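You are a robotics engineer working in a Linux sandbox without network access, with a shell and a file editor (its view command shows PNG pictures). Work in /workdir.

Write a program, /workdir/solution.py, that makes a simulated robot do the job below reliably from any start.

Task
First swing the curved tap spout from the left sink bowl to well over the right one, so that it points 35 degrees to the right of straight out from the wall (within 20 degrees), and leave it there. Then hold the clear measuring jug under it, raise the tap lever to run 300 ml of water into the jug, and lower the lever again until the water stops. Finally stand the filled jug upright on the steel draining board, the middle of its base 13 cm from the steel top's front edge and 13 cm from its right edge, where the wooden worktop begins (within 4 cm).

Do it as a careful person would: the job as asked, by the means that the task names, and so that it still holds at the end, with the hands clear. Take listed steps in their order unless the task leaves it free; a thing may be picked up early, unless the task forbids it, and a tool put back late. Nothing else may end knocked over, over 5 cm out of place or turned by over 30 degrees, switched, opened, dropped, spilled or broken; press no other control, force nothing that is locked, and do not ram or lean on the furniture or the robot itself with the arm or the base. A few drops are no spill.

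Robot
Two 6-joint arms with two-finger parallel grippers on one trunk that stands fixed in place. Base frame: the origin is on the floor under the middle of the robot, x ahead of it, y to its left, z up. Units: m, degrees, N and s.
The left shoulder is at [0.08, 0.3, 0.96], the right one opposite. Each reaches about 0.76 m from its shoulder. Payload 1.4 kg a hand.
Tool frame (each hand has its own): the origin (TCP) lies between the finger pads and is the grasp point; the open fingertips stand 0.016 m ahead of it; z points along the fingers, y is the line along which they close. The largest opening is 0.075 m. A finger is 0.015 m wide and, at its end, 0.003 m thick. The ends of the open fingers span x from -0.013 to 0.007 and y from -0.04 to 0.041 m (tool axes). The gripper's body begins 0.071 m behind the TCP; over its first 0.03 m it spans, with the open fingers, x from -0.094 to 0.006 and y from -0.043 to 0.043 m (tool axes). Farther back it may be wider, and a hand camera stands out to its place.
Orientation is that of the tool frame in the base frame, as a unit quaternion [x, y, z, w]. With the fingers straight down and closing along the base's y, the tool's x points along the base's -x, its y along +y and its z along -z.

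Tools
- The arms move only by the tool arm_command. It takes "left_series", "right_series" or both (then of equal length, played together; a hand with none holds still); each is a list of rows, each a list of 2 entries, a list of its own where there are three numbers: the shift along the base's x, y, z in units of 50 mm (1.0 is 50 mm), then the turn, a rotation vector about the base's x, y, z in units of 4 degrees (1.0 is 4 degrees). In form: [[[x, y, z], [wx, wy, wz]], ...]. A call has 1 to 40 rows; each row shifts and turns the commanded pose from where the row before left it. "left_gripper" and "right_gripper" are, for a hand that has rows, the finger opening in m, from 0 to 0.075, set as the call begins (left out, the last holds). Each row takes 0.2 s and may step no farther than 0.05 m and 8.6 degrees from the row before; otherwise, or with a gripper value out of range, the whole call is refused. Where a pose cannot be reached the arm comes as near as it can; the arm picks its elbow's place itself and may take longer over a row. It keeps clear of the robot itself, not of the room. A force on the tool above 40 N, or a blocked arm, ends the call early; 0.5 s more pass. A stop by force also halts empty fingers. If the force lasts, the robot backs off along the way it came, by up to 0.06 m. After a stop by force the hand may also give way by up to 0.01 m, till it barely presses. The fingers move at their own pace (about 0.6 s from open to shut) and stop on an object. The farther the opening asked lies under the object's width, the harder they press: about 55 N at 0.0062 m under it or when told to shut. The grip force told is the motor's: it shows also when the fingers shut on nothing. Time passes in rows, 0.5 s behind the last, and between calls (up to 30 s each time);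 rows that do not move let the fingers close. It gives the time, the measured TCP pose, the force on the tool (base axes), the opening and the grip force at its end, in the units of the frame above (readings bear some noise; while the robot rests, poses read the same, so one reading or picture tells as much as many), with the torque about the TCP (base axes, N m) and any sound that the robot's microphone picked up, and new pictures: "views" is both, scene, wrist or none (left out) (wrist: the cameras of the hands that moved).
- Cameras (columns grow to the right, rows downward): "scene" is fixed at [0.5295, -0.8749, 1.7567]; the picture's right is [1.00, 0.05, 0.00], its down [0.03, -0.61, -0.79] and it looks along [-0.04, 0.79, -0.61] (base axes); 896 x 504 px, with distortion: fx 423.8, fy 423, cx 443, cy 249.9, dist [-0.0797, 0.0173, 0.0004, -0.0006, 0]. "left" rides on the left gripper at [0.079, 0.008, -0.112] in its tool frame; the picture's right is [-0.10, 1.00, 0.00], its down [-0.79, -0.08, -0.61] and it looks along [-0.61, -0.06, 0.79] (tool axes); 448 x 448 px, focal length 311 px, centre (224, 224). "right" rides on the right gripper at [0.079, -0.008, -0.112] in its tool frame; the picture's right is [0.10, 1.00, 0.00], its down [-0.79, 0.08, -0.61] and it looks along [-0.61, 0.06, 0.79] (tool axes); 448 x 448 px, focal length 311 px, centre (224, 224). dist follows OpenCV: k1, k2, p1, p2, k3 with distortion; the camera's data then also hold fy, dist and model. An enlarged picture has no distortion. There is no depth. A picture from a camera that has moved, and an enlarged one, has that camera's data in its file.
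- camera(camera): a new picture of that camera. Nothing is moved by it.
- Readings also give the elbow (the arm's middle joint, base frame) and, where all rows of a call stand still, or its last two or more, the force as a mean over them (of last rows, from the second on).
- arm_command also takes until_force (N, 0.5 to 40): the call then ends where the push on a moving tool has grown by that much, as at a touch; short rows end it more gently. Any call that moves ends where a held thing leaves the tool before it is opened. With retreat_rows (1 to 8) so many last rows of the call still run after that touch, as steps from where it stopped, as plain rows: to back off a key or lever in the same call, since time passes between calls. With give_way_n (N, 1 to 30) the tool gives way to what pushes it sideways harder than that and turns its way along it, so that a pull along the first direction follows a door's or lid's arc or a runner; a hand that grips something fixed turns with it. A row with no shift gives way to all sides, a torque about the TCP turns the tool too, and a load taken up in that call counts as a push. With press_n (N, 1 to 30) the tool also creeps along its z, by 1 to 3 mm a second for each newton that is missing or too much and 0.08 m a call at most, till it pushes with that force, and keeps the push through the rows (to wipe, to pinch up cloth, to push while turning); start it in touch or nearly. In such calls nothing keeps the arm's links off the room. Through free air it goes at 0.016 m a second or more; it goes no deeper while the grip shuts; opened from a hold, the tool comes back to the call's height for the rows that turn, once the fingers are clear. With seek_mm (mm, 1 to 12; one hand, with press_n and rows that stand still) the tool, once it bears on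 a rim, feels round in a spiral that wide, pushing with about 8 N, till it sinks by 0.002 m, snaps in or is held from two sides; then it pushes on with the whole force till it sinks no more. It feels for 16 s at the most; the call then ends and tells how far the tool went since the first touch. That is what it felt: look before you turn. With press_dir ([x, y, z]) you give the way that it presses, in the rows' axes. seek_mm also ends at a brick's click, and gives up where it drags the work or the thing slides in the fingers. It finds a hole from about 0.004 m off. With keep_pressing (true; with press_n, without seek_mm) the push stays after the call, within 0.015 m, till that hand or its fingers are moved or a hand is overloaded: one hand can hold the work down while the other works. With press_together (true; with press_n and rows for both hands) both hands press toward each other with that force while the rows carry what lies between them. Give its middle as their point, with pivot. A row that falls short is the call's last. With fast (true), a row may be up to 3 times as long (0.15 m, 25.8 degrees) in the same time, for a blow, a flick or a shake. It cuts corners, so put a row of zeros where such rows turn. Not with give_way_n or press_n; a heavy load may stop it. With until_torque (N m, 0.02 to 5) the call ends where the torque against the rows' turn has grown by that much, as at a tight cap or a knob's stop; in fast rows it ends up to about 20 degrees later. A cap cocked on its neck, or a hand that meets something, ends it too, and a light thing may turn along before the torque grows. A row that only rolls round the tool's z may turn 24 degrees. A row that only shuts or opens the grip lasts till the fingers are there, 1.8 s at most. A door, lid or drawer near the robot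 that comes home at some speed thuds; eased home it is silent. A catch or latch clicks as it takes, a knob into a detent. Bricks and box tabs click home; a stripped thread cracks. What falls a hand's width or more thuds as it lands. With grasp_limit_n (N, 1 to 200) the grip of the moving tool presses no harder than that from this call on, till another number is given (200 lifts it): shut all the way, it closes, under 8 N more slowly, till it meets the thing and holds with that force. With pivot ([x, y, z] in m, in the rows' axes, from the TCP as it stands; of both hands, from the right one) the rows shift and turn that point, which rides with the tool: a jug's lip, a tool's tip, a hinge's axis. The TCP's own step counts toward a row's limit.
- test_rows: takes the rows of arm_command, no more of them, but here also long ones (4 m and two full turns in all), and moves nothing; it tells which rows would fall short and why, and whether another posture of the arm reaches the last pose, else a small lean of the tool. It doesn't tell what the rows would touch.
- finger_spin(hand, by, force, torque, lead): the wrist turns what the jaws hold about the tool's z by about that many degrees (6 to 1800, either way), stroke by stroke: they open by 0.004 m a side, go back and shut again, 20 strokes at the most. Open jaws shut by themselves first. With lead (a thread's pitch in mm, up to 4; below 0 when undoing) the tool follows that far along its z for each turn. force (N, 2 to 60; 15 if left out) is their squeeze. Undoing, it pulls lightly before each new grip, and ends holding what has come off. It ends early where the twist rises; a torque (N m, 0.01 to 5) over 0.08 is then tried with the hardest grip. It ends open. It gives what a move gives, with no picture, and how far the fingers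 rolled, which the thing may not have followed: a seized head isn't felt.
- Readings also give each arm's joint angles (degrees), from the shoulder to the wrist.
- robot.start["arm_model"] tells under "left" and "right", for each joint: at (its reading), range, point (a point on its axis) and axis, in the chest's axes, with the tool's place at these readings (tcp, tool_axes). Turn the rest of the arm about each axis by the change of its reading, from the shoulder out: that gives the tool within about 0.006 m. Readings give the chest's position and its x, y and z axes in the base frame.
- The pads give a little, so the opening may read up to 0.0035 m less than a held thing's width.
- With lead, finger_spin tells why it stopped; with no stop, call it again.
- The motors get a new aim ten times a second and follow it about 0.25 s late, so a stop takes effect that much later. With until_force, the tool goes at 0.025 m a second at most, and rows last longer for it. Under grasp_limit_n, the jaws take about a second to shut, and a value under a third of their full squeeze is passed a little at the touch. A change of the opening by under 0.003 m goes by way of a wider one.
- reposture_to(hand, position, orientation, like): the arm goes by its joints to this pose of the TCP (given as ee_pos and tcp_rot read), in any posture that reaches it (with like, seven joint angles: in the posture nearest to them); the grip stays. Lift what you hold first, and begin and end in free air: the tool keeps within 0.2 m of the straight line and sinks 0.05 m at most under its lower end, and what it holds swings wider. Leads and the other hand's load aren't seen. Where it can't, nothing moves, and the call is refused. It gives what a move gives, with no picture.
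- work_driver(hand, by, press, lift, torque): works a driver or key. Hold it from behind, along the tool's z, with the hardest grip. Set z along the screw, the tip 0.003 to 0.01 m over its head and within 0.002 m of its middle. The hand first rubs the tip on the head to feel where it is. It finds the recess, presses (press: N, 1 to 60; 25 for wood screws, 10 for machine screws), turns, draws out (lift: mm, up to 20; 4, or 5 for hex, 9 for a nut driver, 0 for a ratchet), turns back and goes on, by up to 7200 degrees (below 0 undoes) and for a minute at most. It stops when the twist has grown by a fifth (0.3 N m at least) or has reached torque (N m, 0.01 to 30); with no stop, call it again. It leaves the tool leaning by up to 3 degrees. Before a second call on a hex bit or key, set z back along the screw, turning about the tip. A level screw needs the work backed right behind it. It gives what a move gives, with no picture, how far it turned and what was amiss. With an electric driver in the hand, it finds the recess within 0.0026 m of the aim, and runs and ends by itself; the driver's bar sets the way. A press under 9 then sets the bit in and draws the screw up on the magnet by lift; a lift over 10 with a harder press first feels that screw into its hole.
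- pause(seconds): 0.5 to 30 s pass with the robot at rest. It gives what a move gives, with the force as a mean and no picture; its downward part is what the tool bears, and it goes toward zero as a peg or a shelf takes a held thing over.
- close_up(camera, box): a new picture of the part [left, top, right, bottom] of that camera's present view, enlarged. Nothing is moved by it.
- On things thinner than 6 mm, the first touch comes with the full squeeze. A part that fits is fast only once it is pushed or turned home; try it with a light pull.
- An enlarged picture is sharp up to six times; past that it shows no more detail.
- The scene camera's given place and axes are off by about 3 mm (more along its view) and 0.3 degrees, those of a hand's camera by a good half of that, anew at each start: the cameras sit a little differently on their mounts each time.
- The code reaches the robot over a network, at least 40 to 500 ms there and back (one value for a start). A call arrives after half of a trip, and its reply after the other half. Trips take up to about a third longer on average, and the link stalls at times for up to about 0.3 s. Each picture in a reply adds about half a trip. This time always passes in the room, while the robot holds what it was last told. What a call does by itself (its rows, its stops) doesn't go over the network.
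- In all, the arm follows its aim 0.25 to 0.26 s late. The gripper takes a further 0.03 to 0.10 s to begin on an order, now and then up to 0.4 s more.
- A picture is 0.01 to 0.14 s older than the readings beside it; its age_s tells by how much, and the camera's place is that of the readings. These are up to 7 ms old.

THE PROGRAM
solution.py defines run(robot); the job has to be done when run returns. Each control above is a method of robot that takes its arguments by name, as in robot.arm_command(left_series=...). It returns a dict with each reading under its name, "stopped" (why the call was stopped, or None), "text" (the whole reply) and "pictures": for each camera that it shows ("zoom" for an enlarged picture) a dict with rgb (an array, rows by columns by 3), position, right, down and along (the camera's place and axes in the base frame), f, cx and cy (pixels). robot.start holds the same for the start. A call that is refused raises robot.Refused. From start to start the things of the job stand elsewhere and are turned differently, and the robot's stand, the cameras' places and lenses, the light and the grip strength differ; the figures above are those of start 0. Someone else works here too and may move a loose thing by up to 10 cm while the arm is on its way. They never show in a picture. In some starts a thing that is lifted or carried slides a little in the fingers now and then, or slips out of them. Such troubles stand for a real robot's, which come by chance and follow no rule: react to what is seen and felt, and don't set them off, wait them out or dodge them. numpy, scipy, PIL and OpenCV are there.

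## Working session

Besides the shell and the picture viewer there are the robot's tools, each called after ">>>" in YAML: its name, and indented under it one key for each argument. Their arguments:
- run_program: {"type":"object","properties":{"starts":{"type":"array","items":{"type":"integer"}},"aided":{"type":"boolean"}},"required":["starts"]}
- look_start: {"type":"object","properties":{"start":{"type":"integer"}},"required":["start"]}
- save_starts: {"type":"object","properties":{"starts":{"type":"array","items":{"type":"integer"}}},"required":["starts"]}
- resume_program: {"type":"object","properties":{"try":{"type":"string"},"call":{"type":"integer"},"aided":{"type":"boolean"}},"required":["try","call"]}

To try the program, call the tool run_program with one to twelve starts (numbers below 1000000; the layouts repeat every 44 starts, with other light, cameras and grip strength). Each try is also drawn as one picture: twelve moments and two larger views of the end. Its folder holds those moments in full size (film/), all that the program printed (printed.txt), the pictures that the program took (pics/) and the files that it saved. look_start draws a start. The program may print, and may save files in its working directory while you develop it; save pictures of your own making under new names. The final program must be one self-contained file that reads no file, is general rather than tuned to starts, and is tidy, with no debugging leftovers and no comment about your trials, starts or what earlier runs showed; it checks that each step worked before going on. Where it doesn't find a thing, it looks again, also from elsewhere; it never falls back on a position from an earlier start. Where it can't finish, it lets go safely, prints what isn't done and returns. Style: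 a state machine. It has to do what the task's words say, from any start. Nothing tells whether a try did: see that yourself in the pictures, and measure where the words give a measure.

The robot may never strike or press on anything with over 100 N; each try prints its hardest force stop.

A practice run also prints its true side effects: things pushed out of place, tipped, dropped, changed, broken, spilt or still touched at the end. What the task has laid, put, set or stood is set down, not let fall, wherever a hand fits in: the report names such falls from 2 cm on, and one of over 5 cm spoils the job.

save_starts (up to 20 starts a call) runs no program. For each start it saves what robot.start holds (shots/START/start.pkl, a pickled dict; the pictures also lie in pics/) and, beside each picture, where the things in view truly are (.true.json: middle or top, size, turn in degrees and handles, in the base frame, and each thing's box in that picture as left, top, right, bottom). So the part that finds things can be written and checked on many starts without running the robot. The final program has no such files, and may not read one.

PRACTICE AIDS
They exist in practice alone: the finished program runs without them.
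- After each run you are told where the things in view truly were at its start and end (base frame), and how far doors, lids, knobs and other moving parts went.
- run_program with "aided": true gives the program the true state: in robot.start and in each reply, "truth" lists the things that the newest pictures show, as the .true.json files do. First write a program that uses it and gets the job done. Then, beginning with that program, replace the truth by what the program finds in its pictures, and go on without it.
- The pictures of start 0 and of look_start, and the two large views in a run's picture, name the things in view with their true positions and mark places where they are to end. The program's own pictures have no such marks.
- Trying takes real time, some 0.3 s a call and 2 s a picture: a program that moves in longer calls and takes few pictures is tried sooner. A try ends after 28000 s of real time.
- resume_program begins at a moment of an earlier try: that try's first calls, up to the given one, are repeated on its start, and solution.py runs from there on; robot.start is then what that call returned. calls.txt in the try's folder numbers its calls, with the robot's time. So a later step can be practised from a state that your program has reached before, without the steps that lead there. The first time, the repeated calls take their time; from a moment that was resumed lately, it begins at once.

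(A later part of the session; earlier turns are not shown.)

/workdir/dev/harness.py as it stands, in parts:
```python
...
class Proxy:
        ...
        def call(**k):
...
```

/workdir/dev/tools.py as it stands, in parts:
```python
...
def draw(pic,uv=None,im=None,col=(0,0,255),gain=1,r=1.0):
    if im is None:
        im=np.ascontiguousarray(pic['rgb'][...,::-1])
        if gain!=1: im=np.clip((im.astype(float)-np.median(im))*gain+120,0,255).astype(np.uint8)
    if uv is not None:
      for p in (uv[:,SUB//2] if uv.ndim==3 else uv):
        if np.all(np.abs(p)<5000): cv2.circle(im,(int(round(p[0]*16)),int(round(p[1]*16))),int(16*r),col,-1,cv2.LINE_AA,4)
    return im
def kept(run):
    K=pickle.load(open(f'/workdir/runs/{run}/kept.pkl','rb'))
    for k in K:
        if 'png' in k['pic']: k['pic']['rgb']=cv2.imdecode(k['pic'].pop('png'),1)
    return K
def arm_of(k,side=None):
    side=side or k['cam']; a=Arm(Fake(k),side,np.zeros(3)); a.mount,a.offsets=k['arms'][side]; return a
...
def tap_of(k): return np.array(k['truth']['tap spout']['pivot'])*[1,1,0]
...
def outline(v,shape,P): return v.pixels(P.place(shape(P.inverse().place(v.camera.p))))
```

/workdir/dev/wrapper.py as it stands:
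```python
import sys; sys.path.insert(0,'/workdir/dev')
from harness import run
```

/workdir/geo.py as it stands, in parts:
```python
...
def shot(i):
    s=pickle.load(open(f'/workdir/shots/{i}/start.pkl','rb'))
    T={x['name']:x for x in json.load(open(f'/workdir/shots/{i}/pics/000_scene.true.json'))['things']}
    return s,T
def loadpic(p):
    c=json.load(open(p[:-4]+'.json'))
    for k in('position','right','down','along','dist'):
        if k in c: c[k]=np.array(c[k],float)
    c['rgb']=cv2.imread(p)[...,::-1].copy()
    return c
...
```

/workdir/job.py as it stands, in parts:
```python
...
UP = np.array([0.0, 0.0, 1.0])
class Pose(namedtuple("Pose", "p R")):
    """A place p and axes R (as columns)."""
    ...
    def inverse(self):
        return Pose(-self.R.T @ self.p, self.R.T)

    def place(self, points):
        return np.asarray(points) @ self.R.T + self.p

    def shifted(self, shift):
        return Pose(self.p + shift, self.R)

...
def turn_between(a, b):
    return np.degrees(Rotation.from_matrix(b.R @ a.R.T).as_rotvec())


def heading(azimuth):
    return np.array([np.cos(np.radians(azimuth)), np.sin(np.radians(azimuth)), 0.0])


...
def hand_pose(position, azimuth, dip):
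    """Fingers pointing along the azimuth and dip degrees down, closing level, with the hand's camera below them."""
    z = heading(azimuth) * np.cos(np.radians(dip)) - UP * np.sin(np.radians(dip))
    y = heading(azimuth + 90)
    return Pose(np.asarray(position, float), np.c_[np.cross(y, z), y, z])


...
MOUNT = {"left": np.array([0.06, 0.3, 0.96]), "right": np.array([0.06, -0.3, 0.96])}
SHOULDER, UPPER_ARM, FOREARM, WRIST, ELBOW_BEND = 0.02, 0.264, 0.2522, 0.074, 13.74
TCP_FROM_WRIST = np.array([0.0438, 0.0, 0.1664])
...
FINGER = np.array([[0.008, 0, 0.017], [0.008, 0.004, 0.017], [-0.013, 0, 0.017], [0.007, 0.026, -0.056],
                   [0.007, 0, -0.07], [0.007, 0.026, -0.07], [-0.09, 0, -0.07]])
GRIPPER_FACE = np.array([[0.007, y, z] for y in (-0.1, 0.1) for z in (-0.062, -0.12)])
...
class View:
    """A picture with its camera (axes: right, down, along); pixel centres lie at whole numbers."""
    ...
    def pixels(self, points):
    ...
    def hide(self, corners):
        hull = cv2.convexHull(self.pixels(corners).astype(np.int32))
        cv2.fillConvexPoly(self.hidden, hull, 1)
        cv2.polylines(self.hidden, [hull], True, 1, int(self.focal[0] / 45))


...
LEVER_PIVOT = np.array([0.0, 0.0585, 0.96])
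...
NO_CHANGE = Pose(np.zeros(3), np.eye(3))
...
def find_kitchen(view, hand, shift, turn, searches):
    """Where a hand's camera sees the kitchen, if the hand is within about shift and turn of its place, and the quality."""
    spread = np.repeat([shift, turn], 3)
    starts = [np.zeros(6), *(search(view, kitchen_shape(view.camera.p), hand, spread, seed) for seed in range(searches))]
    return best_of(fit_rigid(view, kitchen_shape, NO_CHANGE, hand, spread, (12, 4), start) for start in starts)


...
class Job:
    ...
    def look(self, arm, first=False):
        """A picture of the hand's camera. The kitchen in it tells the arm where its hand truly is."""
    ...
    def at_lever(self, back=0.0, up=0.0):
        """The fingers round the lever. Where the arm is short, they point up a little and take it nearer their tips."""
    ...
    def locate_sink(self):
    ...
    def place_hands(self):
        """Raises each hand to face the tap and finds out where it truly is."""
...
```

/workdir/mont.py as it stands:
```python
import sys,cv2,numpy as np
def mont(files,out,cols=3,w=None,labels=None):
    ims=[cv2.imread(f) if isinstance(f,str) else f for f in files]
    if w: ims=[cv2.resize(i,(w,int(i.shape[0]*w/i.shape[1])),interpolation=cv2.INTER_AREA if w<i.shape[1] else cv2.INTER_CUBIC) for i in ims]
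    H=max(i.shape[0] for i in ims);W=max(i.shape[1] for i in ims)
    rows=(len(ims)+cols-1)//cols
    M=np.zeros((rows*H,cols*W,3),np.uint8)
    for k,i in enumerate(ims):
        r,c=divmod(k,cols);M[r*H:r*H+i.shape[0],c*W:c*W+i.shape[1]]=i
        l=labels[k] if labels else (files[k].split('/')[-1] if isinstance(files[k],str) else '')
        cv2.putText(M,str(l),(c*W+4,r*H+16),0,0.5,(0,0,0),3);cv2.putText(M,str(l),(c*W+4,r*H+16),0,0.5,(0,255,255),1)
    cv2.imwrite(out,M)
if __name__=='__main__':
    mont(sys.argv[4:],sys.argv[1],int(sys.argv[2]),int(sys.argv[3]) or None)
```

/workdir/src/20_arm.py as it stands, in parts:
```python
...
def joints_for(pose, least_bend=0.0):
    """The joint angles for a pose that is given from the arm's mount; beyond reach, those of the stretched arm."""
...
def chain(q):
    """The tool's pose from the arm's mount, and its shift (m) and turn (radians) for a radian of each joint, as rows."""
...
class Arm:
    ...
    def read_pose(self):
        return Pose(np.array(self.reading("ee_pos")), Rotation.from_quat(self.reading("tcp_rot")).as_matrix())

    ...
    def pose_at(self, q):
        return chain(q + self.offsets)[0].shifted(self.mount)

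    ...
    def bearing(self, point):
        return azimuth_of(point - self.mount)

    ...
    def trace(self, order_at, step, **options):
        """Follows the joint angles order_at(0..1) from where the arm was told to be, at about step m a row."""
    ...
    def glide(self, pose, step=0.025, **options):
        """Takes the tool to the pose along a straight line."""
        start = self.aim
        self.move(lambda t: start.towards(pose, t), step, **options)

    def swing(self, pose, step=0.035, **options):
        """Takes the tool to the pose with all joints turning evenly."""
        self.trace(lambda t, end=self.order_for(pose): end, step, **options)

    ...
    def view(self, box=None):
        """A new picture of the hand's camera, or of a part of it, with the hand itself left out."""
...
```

View /workdir/v/a.png

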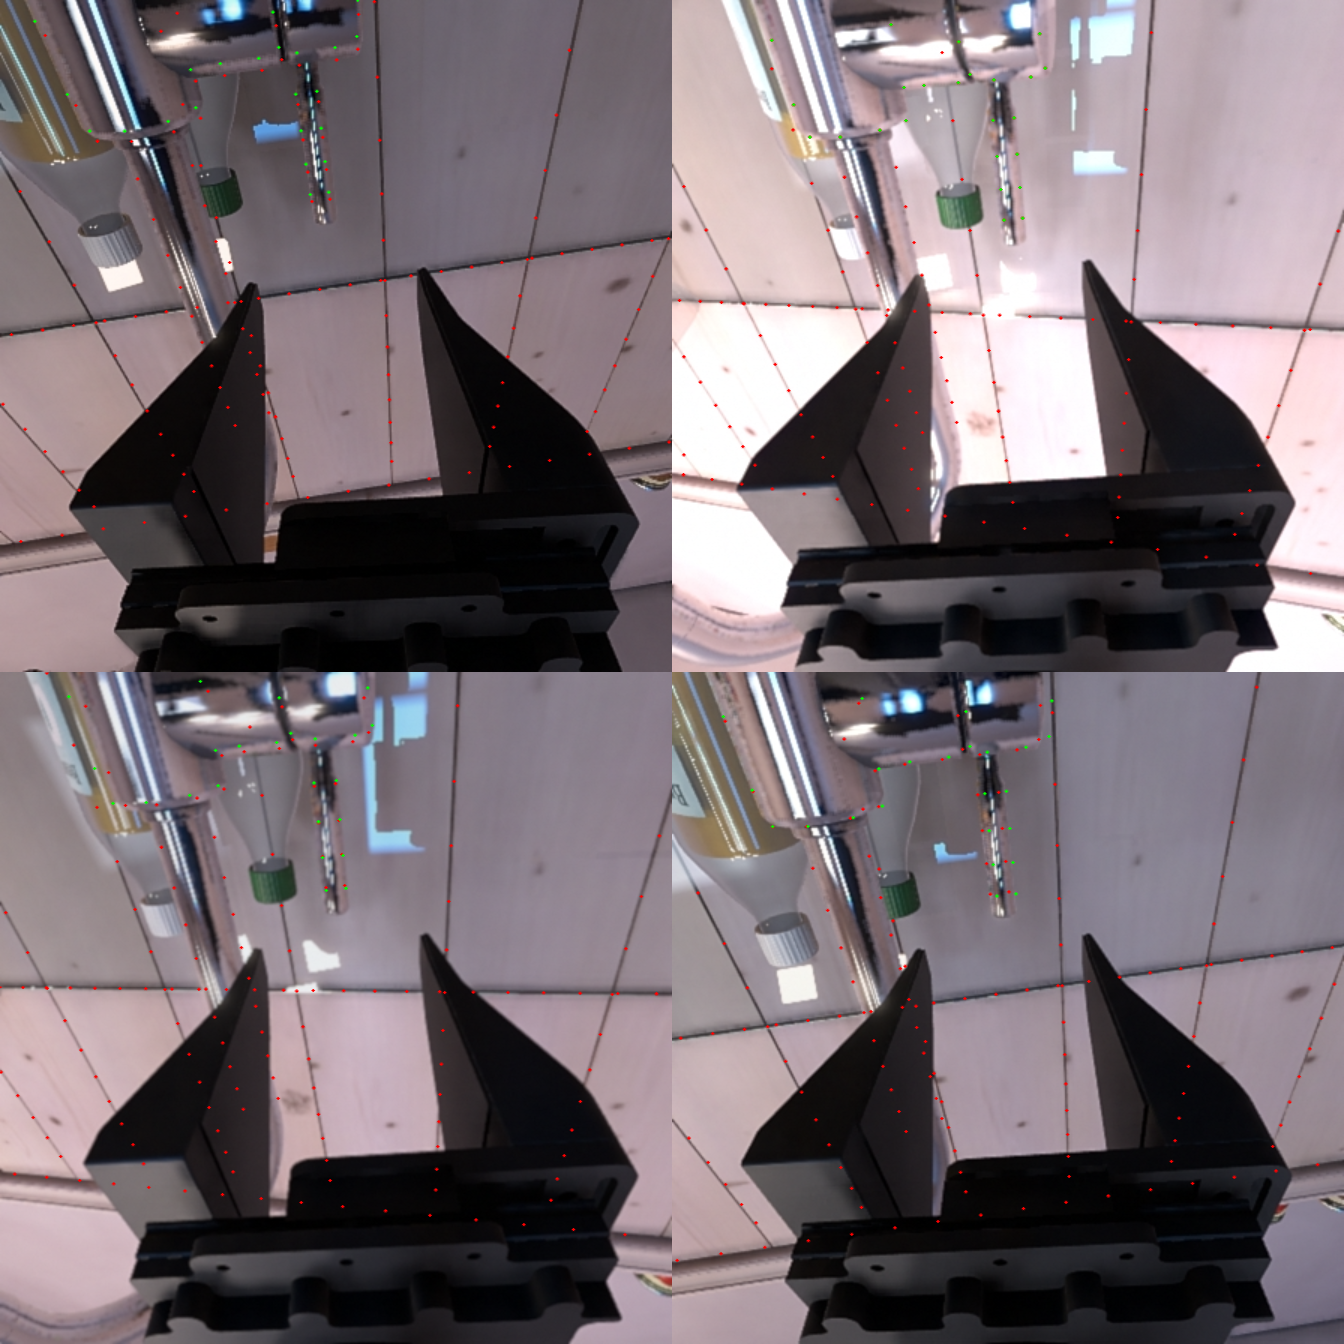

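```bash
cd /workdir && ls runs/019_start1 runs/019_start1/pics runs/018_start1 runs/018_start1/pics | head -60; cat runs/019_start1/printed.txt | cut -c1-250 | head -30; cat runs/019_start1/calls.txt | tail -12 | cut -c1-200
```

```text
runs/018_start1:
calls.txt
film
film.png
printed.txt
solution.py

runs/019_start1:
calls.txt
film
film.png
pics
printed.txt
solution.py

runs/019_start1/pics:
091_left.json
091_left.png
092_scene.json
092_scene.png
093_zoom.json
093_zoom.png
100_left.json
100_left.png
101_zoom.json
101_zoom.png
[-6.0, 73.3, 0.0, 29.2, -10.1, 90.8, -4.0] [0.8186, 0.3855, 0.9879]
176.8 [-6.0, 73.3, 0.0, 29.8, -10.1, 90.8, -4.0] [0.8179, 0.3853, 0.9833] 0.0499
177.7 [-6.0, 73.3, 0.0, 29.8, -10.1, 90.8, -4.0] [0.8179, 0.3853, 0.9832] 0.0499
178.5 [-6.0, 73.3, 0.0, 29.8, -10.1, 90.8, -4.0] [0.8179, 0.3852, 0.9831] 0.0499
179.4 [-6.0, 73.3, 0.0, 29.8, -10.1, 90.8, -4.0] [0.8179, 0.3852, 0.983] 0.0499
181.0 [-6.1, 72.3, 0.0, 32.2, -11.3, 90.8, -4.0] [0.8164, 0.3856, 0.98] 0.0121
181.9 [-6.1, 72.3, 0.0, 32.2, -11.3, 90.8, -4.0] [0.8164, 0.3856, 0.98] 0.0121
67 175.1 s arm_command
68 175.2 s camera
69 175.5 s camera
70 175.8 s close_up
71 176.8 s arm_command
72 177.7 s arm_command
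73 178.5 s arm_command
74 179.4 s arm_command
75 181.0 s arm_command
76 181.9 s arm_command
77 182.1 s camera
78 182.3 s close_upls: cannot access 'runs/018_start1/pics': No such file or directory
```

```bash
cd /workdir && cat > t31.py <<'E'
import sys; sys.path.insert(0,'dev')
from tools import *
import geo
K=[k for k in kept('017_start1') if k['tag'].startswith('grip_lever')]
k=K[2]; a=arm_of(k)   # after the two looks
ims=[]
to_sink=k['to_sink']
for f,pos,q in (('091',[0.8186, 0.3855, 0.9879],[-6.0, 73.3, 29.2, -10.1, 0.8, -4.0]),('100',[0.8164, 0.3856, 0.98],None)):
    pic=geo.loadpic(f'runs/019_start1/pics/{f}_left.json'[:-5]+'.png')
    cam=Pose(pic['position'],np.c_[pic['right'],pic['down'],pic['along']])
    k0=K[1]; a0=arm_of(k0); c0=View(k0['pic'],NO_CHANGE).camera; mountc=a0.read_pose.inverse()@c0
    read=Pose(cam.p,Rotation.from_matrix(cam.R).as_matrix())@mountc.inverse()
    hand=a.pose_at(joints_for(read.shifted(-MOUNT['left'])))
    v=View(pic,hand@read.inverse()); gap=.05 if f=='091' else .012
    for side in 1,-1: v.hide(hand.place((FINGER+[0,gap/2,0])*[1,side,1]))
    v.hide(hand.place(GRIPPER_FACE))
    P,q=find_kitchen(v,hand.p,0.01,1.5,2)
    print(f,read.p,hand.p,q,(P.inverse()@hand).p,turn_between(hand,P.inverse()@hand), mountc.p)
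    im=cv2.resize(draw(pic),None,fx=2,fy=2)
    draw(None,(outline(v,kitchen_shape,P)+.5)*2-.5,im,r=1.5)
    tips=np.array([[x,s*gap/2,0.016] for x in (0.007,0,-.013) for s in (1,-1)])
    draw(None,(v.pixels(hand.place(tips))+.5)*2-.5,im,(0,255,0),r=2)
    ims.append(im)
mont(ims,'v/a.png',2)
E
python3 t31.py
```

```text
091 [0.8178797  0.38527737 0.98287717] [-0.00312793  0.05788046  1.01895908] 0.2602767455272185 [-0.0264741   0.05384328  1.01842596] [-0.14100936 -0.23710759  0.35979188] [ 0.07898362  0.00819499 -0.11222188]
100 [0.81626813 0.38562967 0.97970931] [-0.00459076  0.05825574  1.01577087] 0.2731169767157976 [-0.02832591  0.05457512  1.01310274] [-0.16402685  0.19458002  0.10221067] [ 0.07898362  0.00819499 -0.11222188]
```

View /workdir/v/a.png

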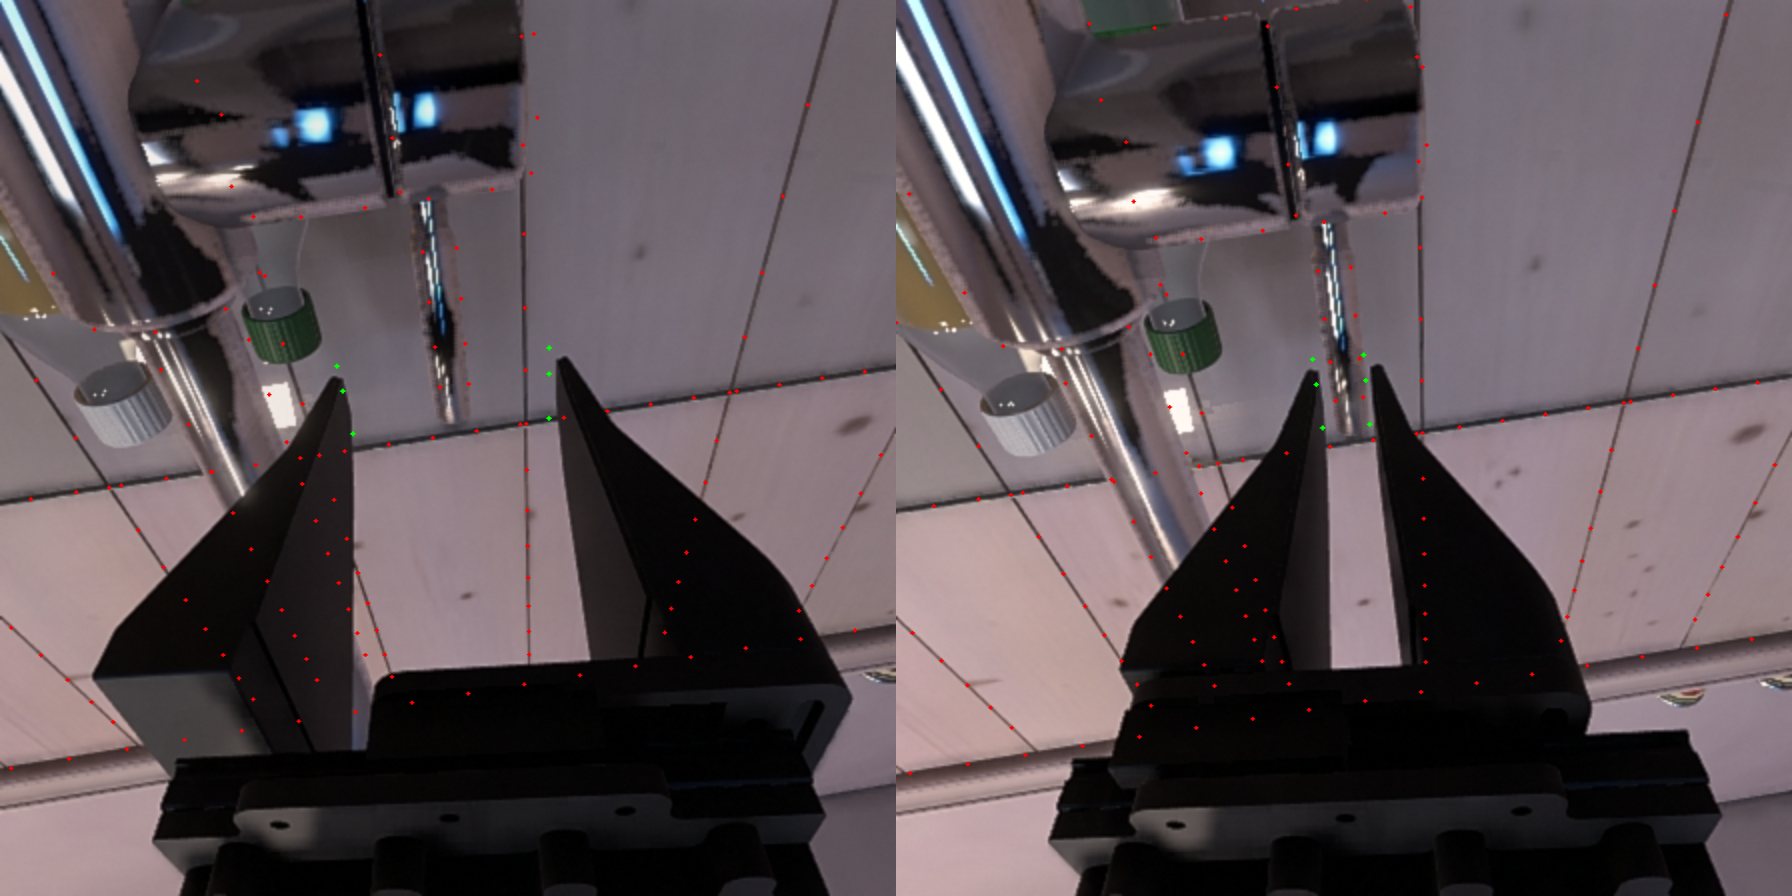

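```bash
cd /workdir && cat > t32.py <<'E'
import sys; sys.path.insert(0,'dev')
from tools import *
import geo
K=[k for k in kept('017_start1') if k['tag'].startswith('grip_lever')]
k=K[2]; a=arm_of(k)
print(k['to_sink'].inverse().p, tap_of(k), a.mount+tap_of(k), a.offsets)
pic=geo.loadpic('runs/019_start1/pics/092_scene.png')
v=View(pic,NO_CHANGE)
def skel(q,mount):
    out=heading(q[0]); leans=np.radians([q[1],q[1]+q[2]-ELBOW_BEND,q[1]+q[2]+q[3]])
    links=np.outer(np.sin(leans),out)+np.outer(np.cos(leans),UP)
    pts=np.cumsum([0*UP,SHOULDER*out,*(links.T*[UPPER_ARM,FOREARM,WRIST]).T],axis=0)
    return np.r_[pts,[chain(q)[0].p]]+mount
q=np.array([-6.0, 73.3, 29.8, -10.1, 0.8, -4.0])
im=cv2.resize(draw(pic),None,fx=3,fy=3,interpolation=cv2.INTER_CUBIC)
print(skel(q,MOUNT['left']))
draw(None,(v.pixels(skel(q,MOUNT['left']))+.5)*3-.5,im,r=4)
draw(None,(v.pixels(skel(q+a.offsets,a.mount+tap_of(k)))+.5)*3-.5,im,(0,255,0),r=4)
draw(None,(v.pixels(np.array([[.79,.387,1.035],[.79,.387,.96]]))+.5)*3-.5,im,(255,0,0),r=3)
cv2.imwrite('v/a.png',im[300:1000,500:1900])
E
python3 t32.py
```

```text
[ 0.77854471  0.32047174 -0.00185888] [0.79  0.328 0.   ] [0.02269924 0.30634947 0.96284442] [-0.11022776  0.10464285 -0.16142903 -7.92299148 -0.64840729 -3.94572276]
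[[0.06       0.3        0.96      ]
 [0.07989044 0.29790943 0.96      ]
 [0.33137035 0.27147783 1.03586318]
 [0.58217313 0.24511739 1.03868022]
 [0.65566689 0.23739289 1.03480736]
 [0.81860411 0.21953174 0.98246385]]
```

View /workdir/v/a.png

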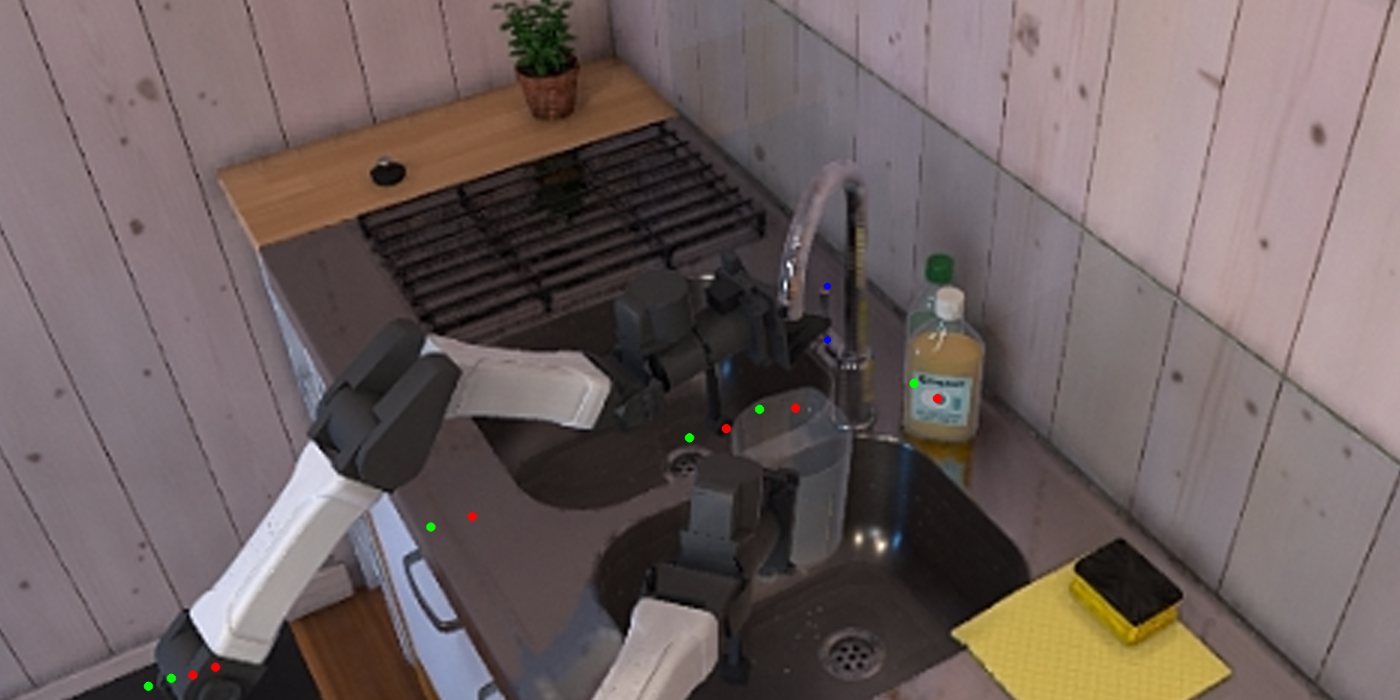

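```bash
cd /workdir && cat > solution.py <<'E'
import sys; sys.path.insert(0,'/workdir/dev')
from harness import *
class P(Job):
    def run(s):
        s.locate_sink(); s.place_hands(); a=s.tap_arm
        def snap():
            s.link.call('camera',camera='scene'); s.link.call('camera',camera='left')
        snap()
        b=a.bearing(LEVER_PIVOT)
        a.swing(s.at_lever(0.3,0.08),grip=0.05); snap()
        for back in (0.24,0.16,0.11,0.07,0.04,0.02,0.0):
            a.glide(s.at_lever(back,0.045)); snap()
        a.glide(s.at_lever(0.2,0.05)); snap()
import harness
def run(robot): harness.run(robot,P)
E
```

```text
(no output)
```

>>> run_program:
  starts: [1,4]
  aided: true

```text
start 1: the program ran to its end; ended at 54 s after 34 calls; force stops 0; side effects: none; picture: runs/020_start1/film.png
truly, at the start (base frame, m): tap spout middle [0.753, 0.364, 1.173], turned to -45.0 degrees (shut 35.0, open -45.0); measuring jug middle [0.469, -0.202, 0.969], turned 77.0 degrees; steel draining board top [0.515, -0.17, 0.897], turned -90.0 degrees; power button middle [0.331, -0.363, 0.79], slid to -0.0 (shut 0.0, open 0.002)
truly, at the end (base frame, m): tap spout middle [0.747, 0.356, 1.173], turned to -33.1 degrees (shut 35.0, open -45.0); measuring jug middle [0.469, -0.202, 0.969], turned 77.0 degrees; steel draining board top [0.515, -0.17, 0.897], turned -90.0 degrees; tap lever middle [0.79, 0.387, 1.007], turned to 0.0 degrees (shut 0.0, open 32.0); tap mixer knob middle [0.79, 0.393, 0.96], turned to 0.0 degrees (shut 0.0, open 60.0); bottle cap middle [0.863, 0.264, 1.07], turned -43.0 degrees; dish soap bottle middle [0.863, 0.264, 0.987], turned -43.0 degrees; bottle cap middle [0.895, 0.324, 1.064], turned -52.0 degrees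; dish soap bottle middle [0.895, 0.324, 0.984], turned -52.0 degrees
truly, parts that move: tap spout turns from 35 (shut) to -45 (open) degrees: -45 at the start, -46.3 to -33.1 on the way, -33.1 at the end; power button slides from 0 (shut) to 2 (open) mm: -0 at the start, -0 to -0 on the way, -0 at the end; tap lever turns from 0 (shut) to 32 (open) degrees: 0 at the start, 0 to 0 on the way, 0 at the end; tap mixer knob turns from 0 (shut) to 60 (open) degrees: 0 at the start, 0 to 0 on the way, 0 at the end

start 4: the program ran to its end; ended at 53 s after 34 calls; force stops 0; side effects: none; picture: runs/020_start4/film.png
truly, at the start (base frame, m): tap spout middle [0.753, 0.114, 1.173], turned to -45.0 degrees (shut 35.0, open -45.0); measuring jug middle [0.41, -0.476, 0.969], turned -124.0 degrees; steel draining board top [0.515, -0.42, 0.897], turned -90.0 degrees; power button middle [0.331, -0.614, 0.79], slid to -0.0 (shut 0.0, open 0.002)
truly, at the end (base frame, m): tap spout middle [0.764, 0.122, 1.173], turned to -60.0 degrees (shut 35.0, open -45.0); measuring jug middle [0.41, -0.476, 0.969], turned -124.0 degrees; steel draining board top [0.515, -0.42, 0.897], turned -90.0 degrees; tap lever middle [0.79, 0.137, 1.007], turned to 0.0 degrees (shut 0.0, open 32.0); tap mixer knob middle [0.79, 0.143, 0.96], turned to 0.0 degrees (shut 0.0, open 60.0); bottle cap middle [0.863, 0.014, 1.07], turned -43.0 degrees; bottle cap middle [0.895, 0.074, 1.064], turned -52.0 degrees; dish soap bottle middle [0.863, 0.014, 0.987], turned -43.0 degrees; dish soap bottle middle [0.895, 0.074, 0.984], turned -52.0 degrees
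truly, parts that move: tap spout turns from 35 (shut) to -45 (open) degrees: -45 at the start, -60 to -45 on the way, -60 at the end; power button slides from 0 (shut) to 2 (open) mm: -0 at the start, -0 to -0 on the way, -0 at the end; tap lever turns from 0 (shut) to 32 (open) degrees: 0 at the start, 0 to 0 on the way, 0 at the end; tap mixer knob turns from 0 (shut) to 60 (open) degrees: 0 at the start, 0 to 0 on the way, 0 at the end
```

```bash
cd /workdir && cp dev/wrapper.py solution.py && cat > t32.py <<'E'
import sys; sys.path.insert(0,'dev')
from tools import *
def skel(q,mount):
    out=heading(q[0]); leans=np.radians([q[1],q[1]+q[2]-ELBOW_BEND,q[1]+q[2]+q[3]])
    links=np.outer(np.sin(leans),out)+np.outer(np.cos(leans),UP)
    pts=np.cumsum([0*UP,SHOULDER*out,*(links.T*[UPPER_ARM,FOREARM,WRIST]).T],axis=0)
    return np.r_[pts,[chain(q)[0].p]]+mount
ims=[]
for run in '020_start1','020_start4':
    K=kept(run); S=[k for k in K if k['cam']=='scene'][1:]; L=[k for k in K if k['cam']=='left'][-len(S):]
    for n,(k,l) in enumerate(zip(S,L)):
        a=arm_of(l); q=a.read_joints; v=View(k['pic'],NO_CHANGE)
        hand=a.pose; P,ql=find_kitchen(a.view(),hand.p,0.012,2,2); T=(P.inverse()@hand).shifted(tap_of(k))
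        print(run,n,q.round(1),k['read']['left_elbow'],round(ql,2),'read',a.read_pose.p.round(3),'true-read',((T.p-a.read_pose.p)*1000).round(),turn_between(a.read_pose,T).round(1))
        if n in (0,3,8):
            im=cv2.resize(draw(k['pic']),None,fx=2,fy=2,interpolation=cv2.INTER_CUBIC)
            draw(None,(v.pixels(skel(q,MOUNT['left']))+.5)*2-.5,im,r=4)
            ims.append(im[100:650,300:1200])
mont([ims[i] for i in (0,3,1,4,2,5)],'v/a.png',2)
E
python3 t32.py
```

```text
020_start1 0 [  1.1 -17.8  92.4  50.9  -0.2   0.3] [-0.001, 0.3019, 1.2114] 0.28 read [0.39  0.306 1.159] true-read [-10.   1.  31.] [-3.4 -8.3  1.3]
020_start1 1 [  6.   -6.9 132.1 -29.2   0.5   3.5] [0.0504, 0.2948, 1.225] 0.35 read [0.515 0.352 1.061] true-read [-26.  -1.  38.] [-3.2 -8.6 -0.8]
020_start1 2 [  6.2   9.7 124.9 -37.6   0.2   3.6] [0.127, 0.3087, 1.217] 0.35 read [0.571 0.359 1.018] true-read [-25.  -2.  36.] [-3.2 -8.8 -0.5]
020_start1 3 [  6.3  25.3 103.4 -32.9   0.3   3.6] [0.192, 0.3138, 1.2001] 0.34 read [0.652 0.369 1.024] true-read [-27.  -0.  38.] [-3.2 -8.5 -0.4]
020_start1 4 [  6.4  35.6  87.3 -27.2   0.3   3.6] [0.2331, 0.3148, 1.1723] 0.33 read [0.702 0.376 1.024] true-read [-27.  -0.  36.] [-3.2 -8.8 -0.4]
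020_start1 5 [  6.3  44.6  71.8 -20.7   0.4   3.6] [0.264, 0.3229, 1.1483] 0.36 read [0.742 0.38  1.025] true-read [-27.  -0.  36.] [-3.2 -8.8 -0.4]
020_start1 6 [  6.4  53.2  56.2 -13.6   0.3   3.6] [0.2895, 0.324, 1.12] 0.35 read [0.772 0.384 1.026] true-read [-29.  -0.  35.] [-3.3 -8.7 -0.4]
020_start1 7 [ 6.4 61.2 41.4 -6.5  0.2  3.6] [0.3079, 0.3283, 1.0868] 0.33 read [0.793 0.385 1.024] true-read [-33.  -1.  33.] [-3.2 -8.9 -0.3]
020_start1 8 [ 6.3 70.2 26.7  2.1  0.1  3.5] [0.3255, 0.327, 1.0463] 0.17 read [0.805 0.385 0.999] true-read [-43.  -1.  57.] [ -2.1 -18.   -0.5]
020_start1 9 [  6.3  18.2 114.6 -36.3   0.8   4.3] [0.1613, 0.3119, 1.2119] 0.32 read [0.613 0.367 1.017] true-read [-39.  -0.   2.] [-3.7 -4.3 -0.3]
020_start4 0 [-11.2 -17.5  92.1  51.3  -0.2  -0.1] [-0.0004, 0.3123, 1.2118] 0.21 read [0.384 0.235 1.158] true-read [ 1.  1. -6.] [2.6 2.6 0.4]
020_start4 1 [-12.2 -13.2 131.9 -29.5  -1.6  -0.9] [0.0231, 0.306, 1.2173] 0.32 read [0.493 0.201 1.111] true-read [  6.   1. -10.] [1.8 2.5 1.4]
020_start4 2 [-12.3   3.2 126.6 -39.6  -1.5  -1. ] [0.0954, 0.2922, 1.2245] 0.31 read [0.549 0.188 1.068] true-read [  4.  -0. -12.] [1.9 2.6 1.5]
020_start4 3 [-12.2  19.3 106.7 -37.1  -1.6  -1. ] [0.1678, 0.2748, 1.2067] 0.34 read [0.627 0.171 1.074] true-read [  6.  -0. -13.] [1.8 2.4 1.4]
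020_start4 4 [-12.2  29.8  91.  -31.9  -1.7  -1. ] [0.2086, 0.2702, 1.1905] 0.34 read [0.678 0.16  1.076] true-read [  6.  -1. -13.] [1.8 2.7 1.3]
020_start4 5 [-12.   38.1  77.7 -26.9  -0.9  -1.3] [0.2399, 0.2635, 1.1669] 0.32 read [0.715 0.157 1.077] true-read [  8.  -0. -14.] [1.7 2.6 1.5]
020_start4 6 [-11.8  46.4  64.1 -20.7   0.   -1.7] [0.2672, 0.2557, 1.1425] 0.26 read [0.747 0.155 1.069] true-read [  6.  -1. -14.] [1.9 2.7 1.6]
020_start4 7 [-12.3  52.4  52.2 -16.2  -1.2  -1.4] [0.2835, 0.251, 1.1234] 0.28 read [0.765 0.141 1.08 ] true-read [  8.  -2. -14.] [1.6 2.5 1.4]
020_start4 8 [-12.3  60.8  36.7  -9.1  -1.2  -1.4] [0.3054, 0.2462, 1.0872] 0.24 read [0.785 0.137 1.079] true-read [  6.  -2. -15.] [1.7 2.3 1.7]
020_start4 9 [-12.4  12.4 115.3 -37.5  -1.2  -1.4] [0.1333, 0.2846, 1.2173] 0.31 read [0.594 0.178 1.071] true-read [  6.   0. -14.] [1.8 2.5 1.4]
```

View /workdir/v/a.png

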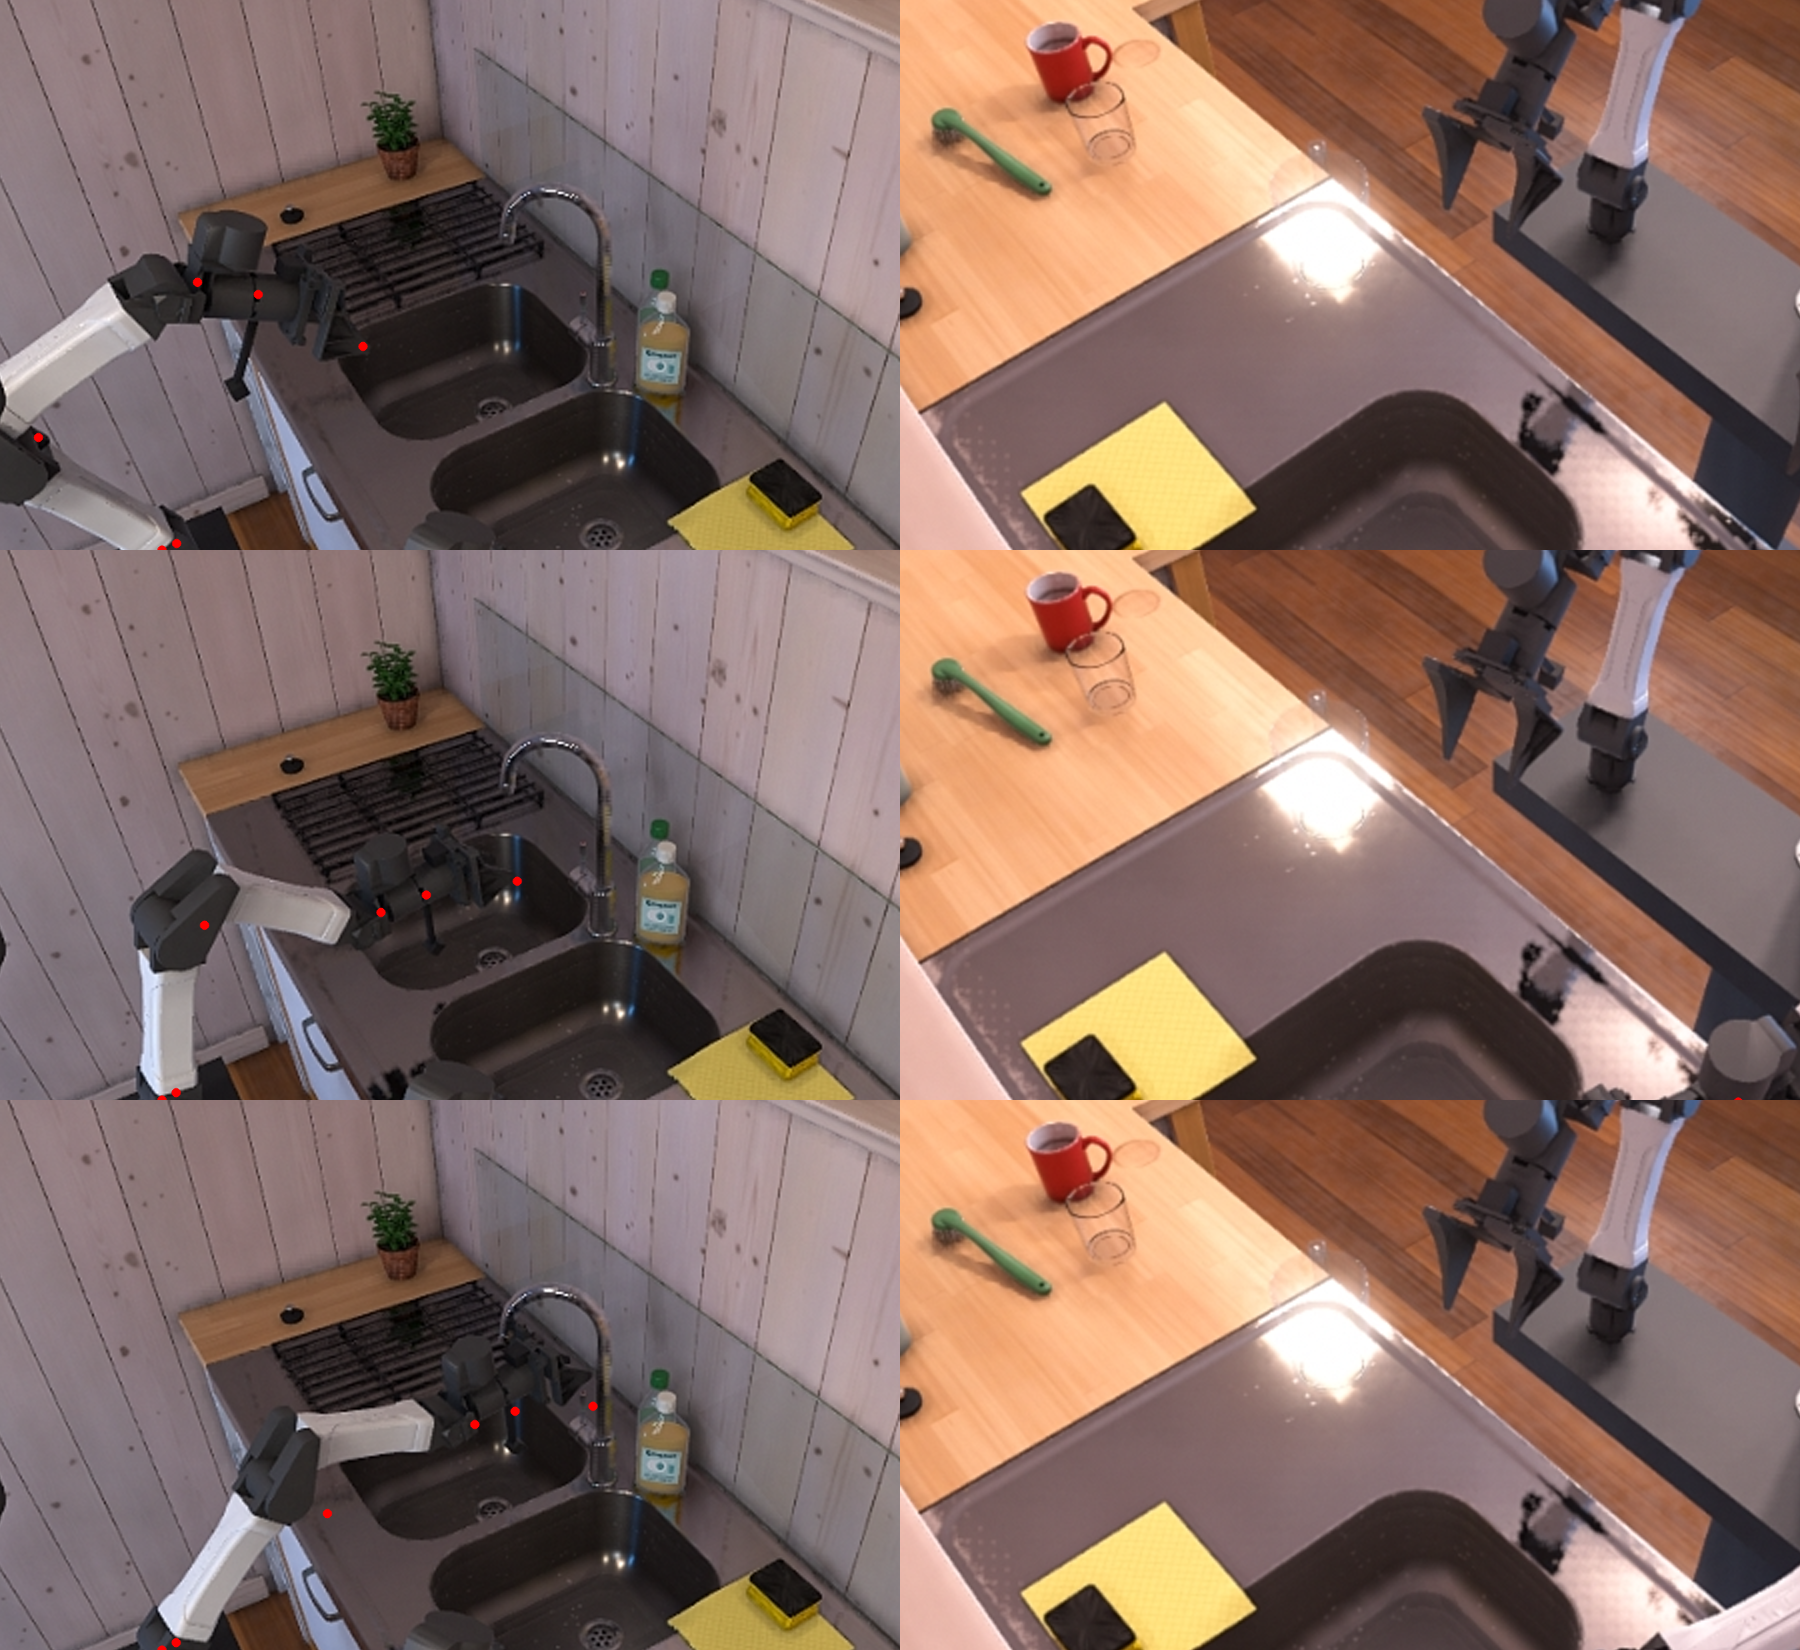

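```bash
cd /workdir && python3 -c "
import geo
s,T=geo.shot(1); print([(j['range']) for j in s['arm_model']['left']['joints']] if 'joints' in s['arm_model']['left'] else s['arm_model']['left'])"
cat > solution.py <<'E'
import sys; sys.path.insert(0,'/workdir/dev')
from harness import *
class P(Job):
    def run(s):
        s.locate_sink(); s.place_hands(); a=s.tap_arm
        spot=np.array([0,0.21,1.03]); b=a.bearing(spot)
        a.swing(hand_pose(spot-0.3*heading(b)+0.06*UP,b,-5),grip=0.05); s.look(a)
        a.glide(hand_pose(spot-0.15*heading(b),b,-10)); s.look(a)
        q0=a.told.copy(); P0=chain(q0)[0]; w=P0.place(-TCP_FROM_WRIST)-WRIST*P0.R[:,2]; el=np.degrees(np.arctan2(0.03,0.5))
        lean=q0[1]+q0[2]+q0[3]
        for e in (75,60,52,46,41,37,34,31,28,26,24,31,41,60):
            bend=np.radians(e-ELBOW_BEND); lift=90-el-np.degrees(np.arctan2(FOREARM*np.sin(bend),UPPER_ARM+FOREARM*np.cos(bend)))
            q=np.array([q0[0],lift,e,lean-lift-e,q0[4],q0[5]])
            try: a.trace(lambda t:q,0.015)
            except Stopped: pass
            s.link.call('camera',camera='left')
import harness
def run(robot): harness.run(robot,P)
E
```

```text
{'at': [0.27, 4.97, 0.0, 86.89, 88.31, 89.55, -0.33], 'range': [[-148.0, 173.0], [-88.0, 118.0], [0.0, 0.0], [2.0, 175.0], [-88.0, 88.0], [2.0, 178.0], [-118.0, 118.0]], 'point': [[0.06, 0.3, -0.0409], [0.08, 0.2999, 0.0], [0.08, 0.2999, 0.0], [0.1029, 0.2998, 0.263], [0.3497, 0.2986, 0.315], [0.389, 0.2984, 0.2409], [0.3494, 0.2983, 0.2057]], 'axis': [[0.0, 0.0, -1.0], [0.0048, 1.0, 0.0], [0.0, 0.0, 0.0], [0.0048, 1.0, 0.0], [0.0048, 1.0, 0.0], [1.0, -0.0048, -0.003], [0.003, 0.0078, 1.0]], 'slides': [False, False, False, False, False, False, False], 'tcp': [0.305, 0.2978, 0.0749], 'tool_axes': [[-0.9999, 0.0106, 0.003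], [0.0105, 0.9999, -0.0078], [-0.003, -0.0078, -1.0]]}
```

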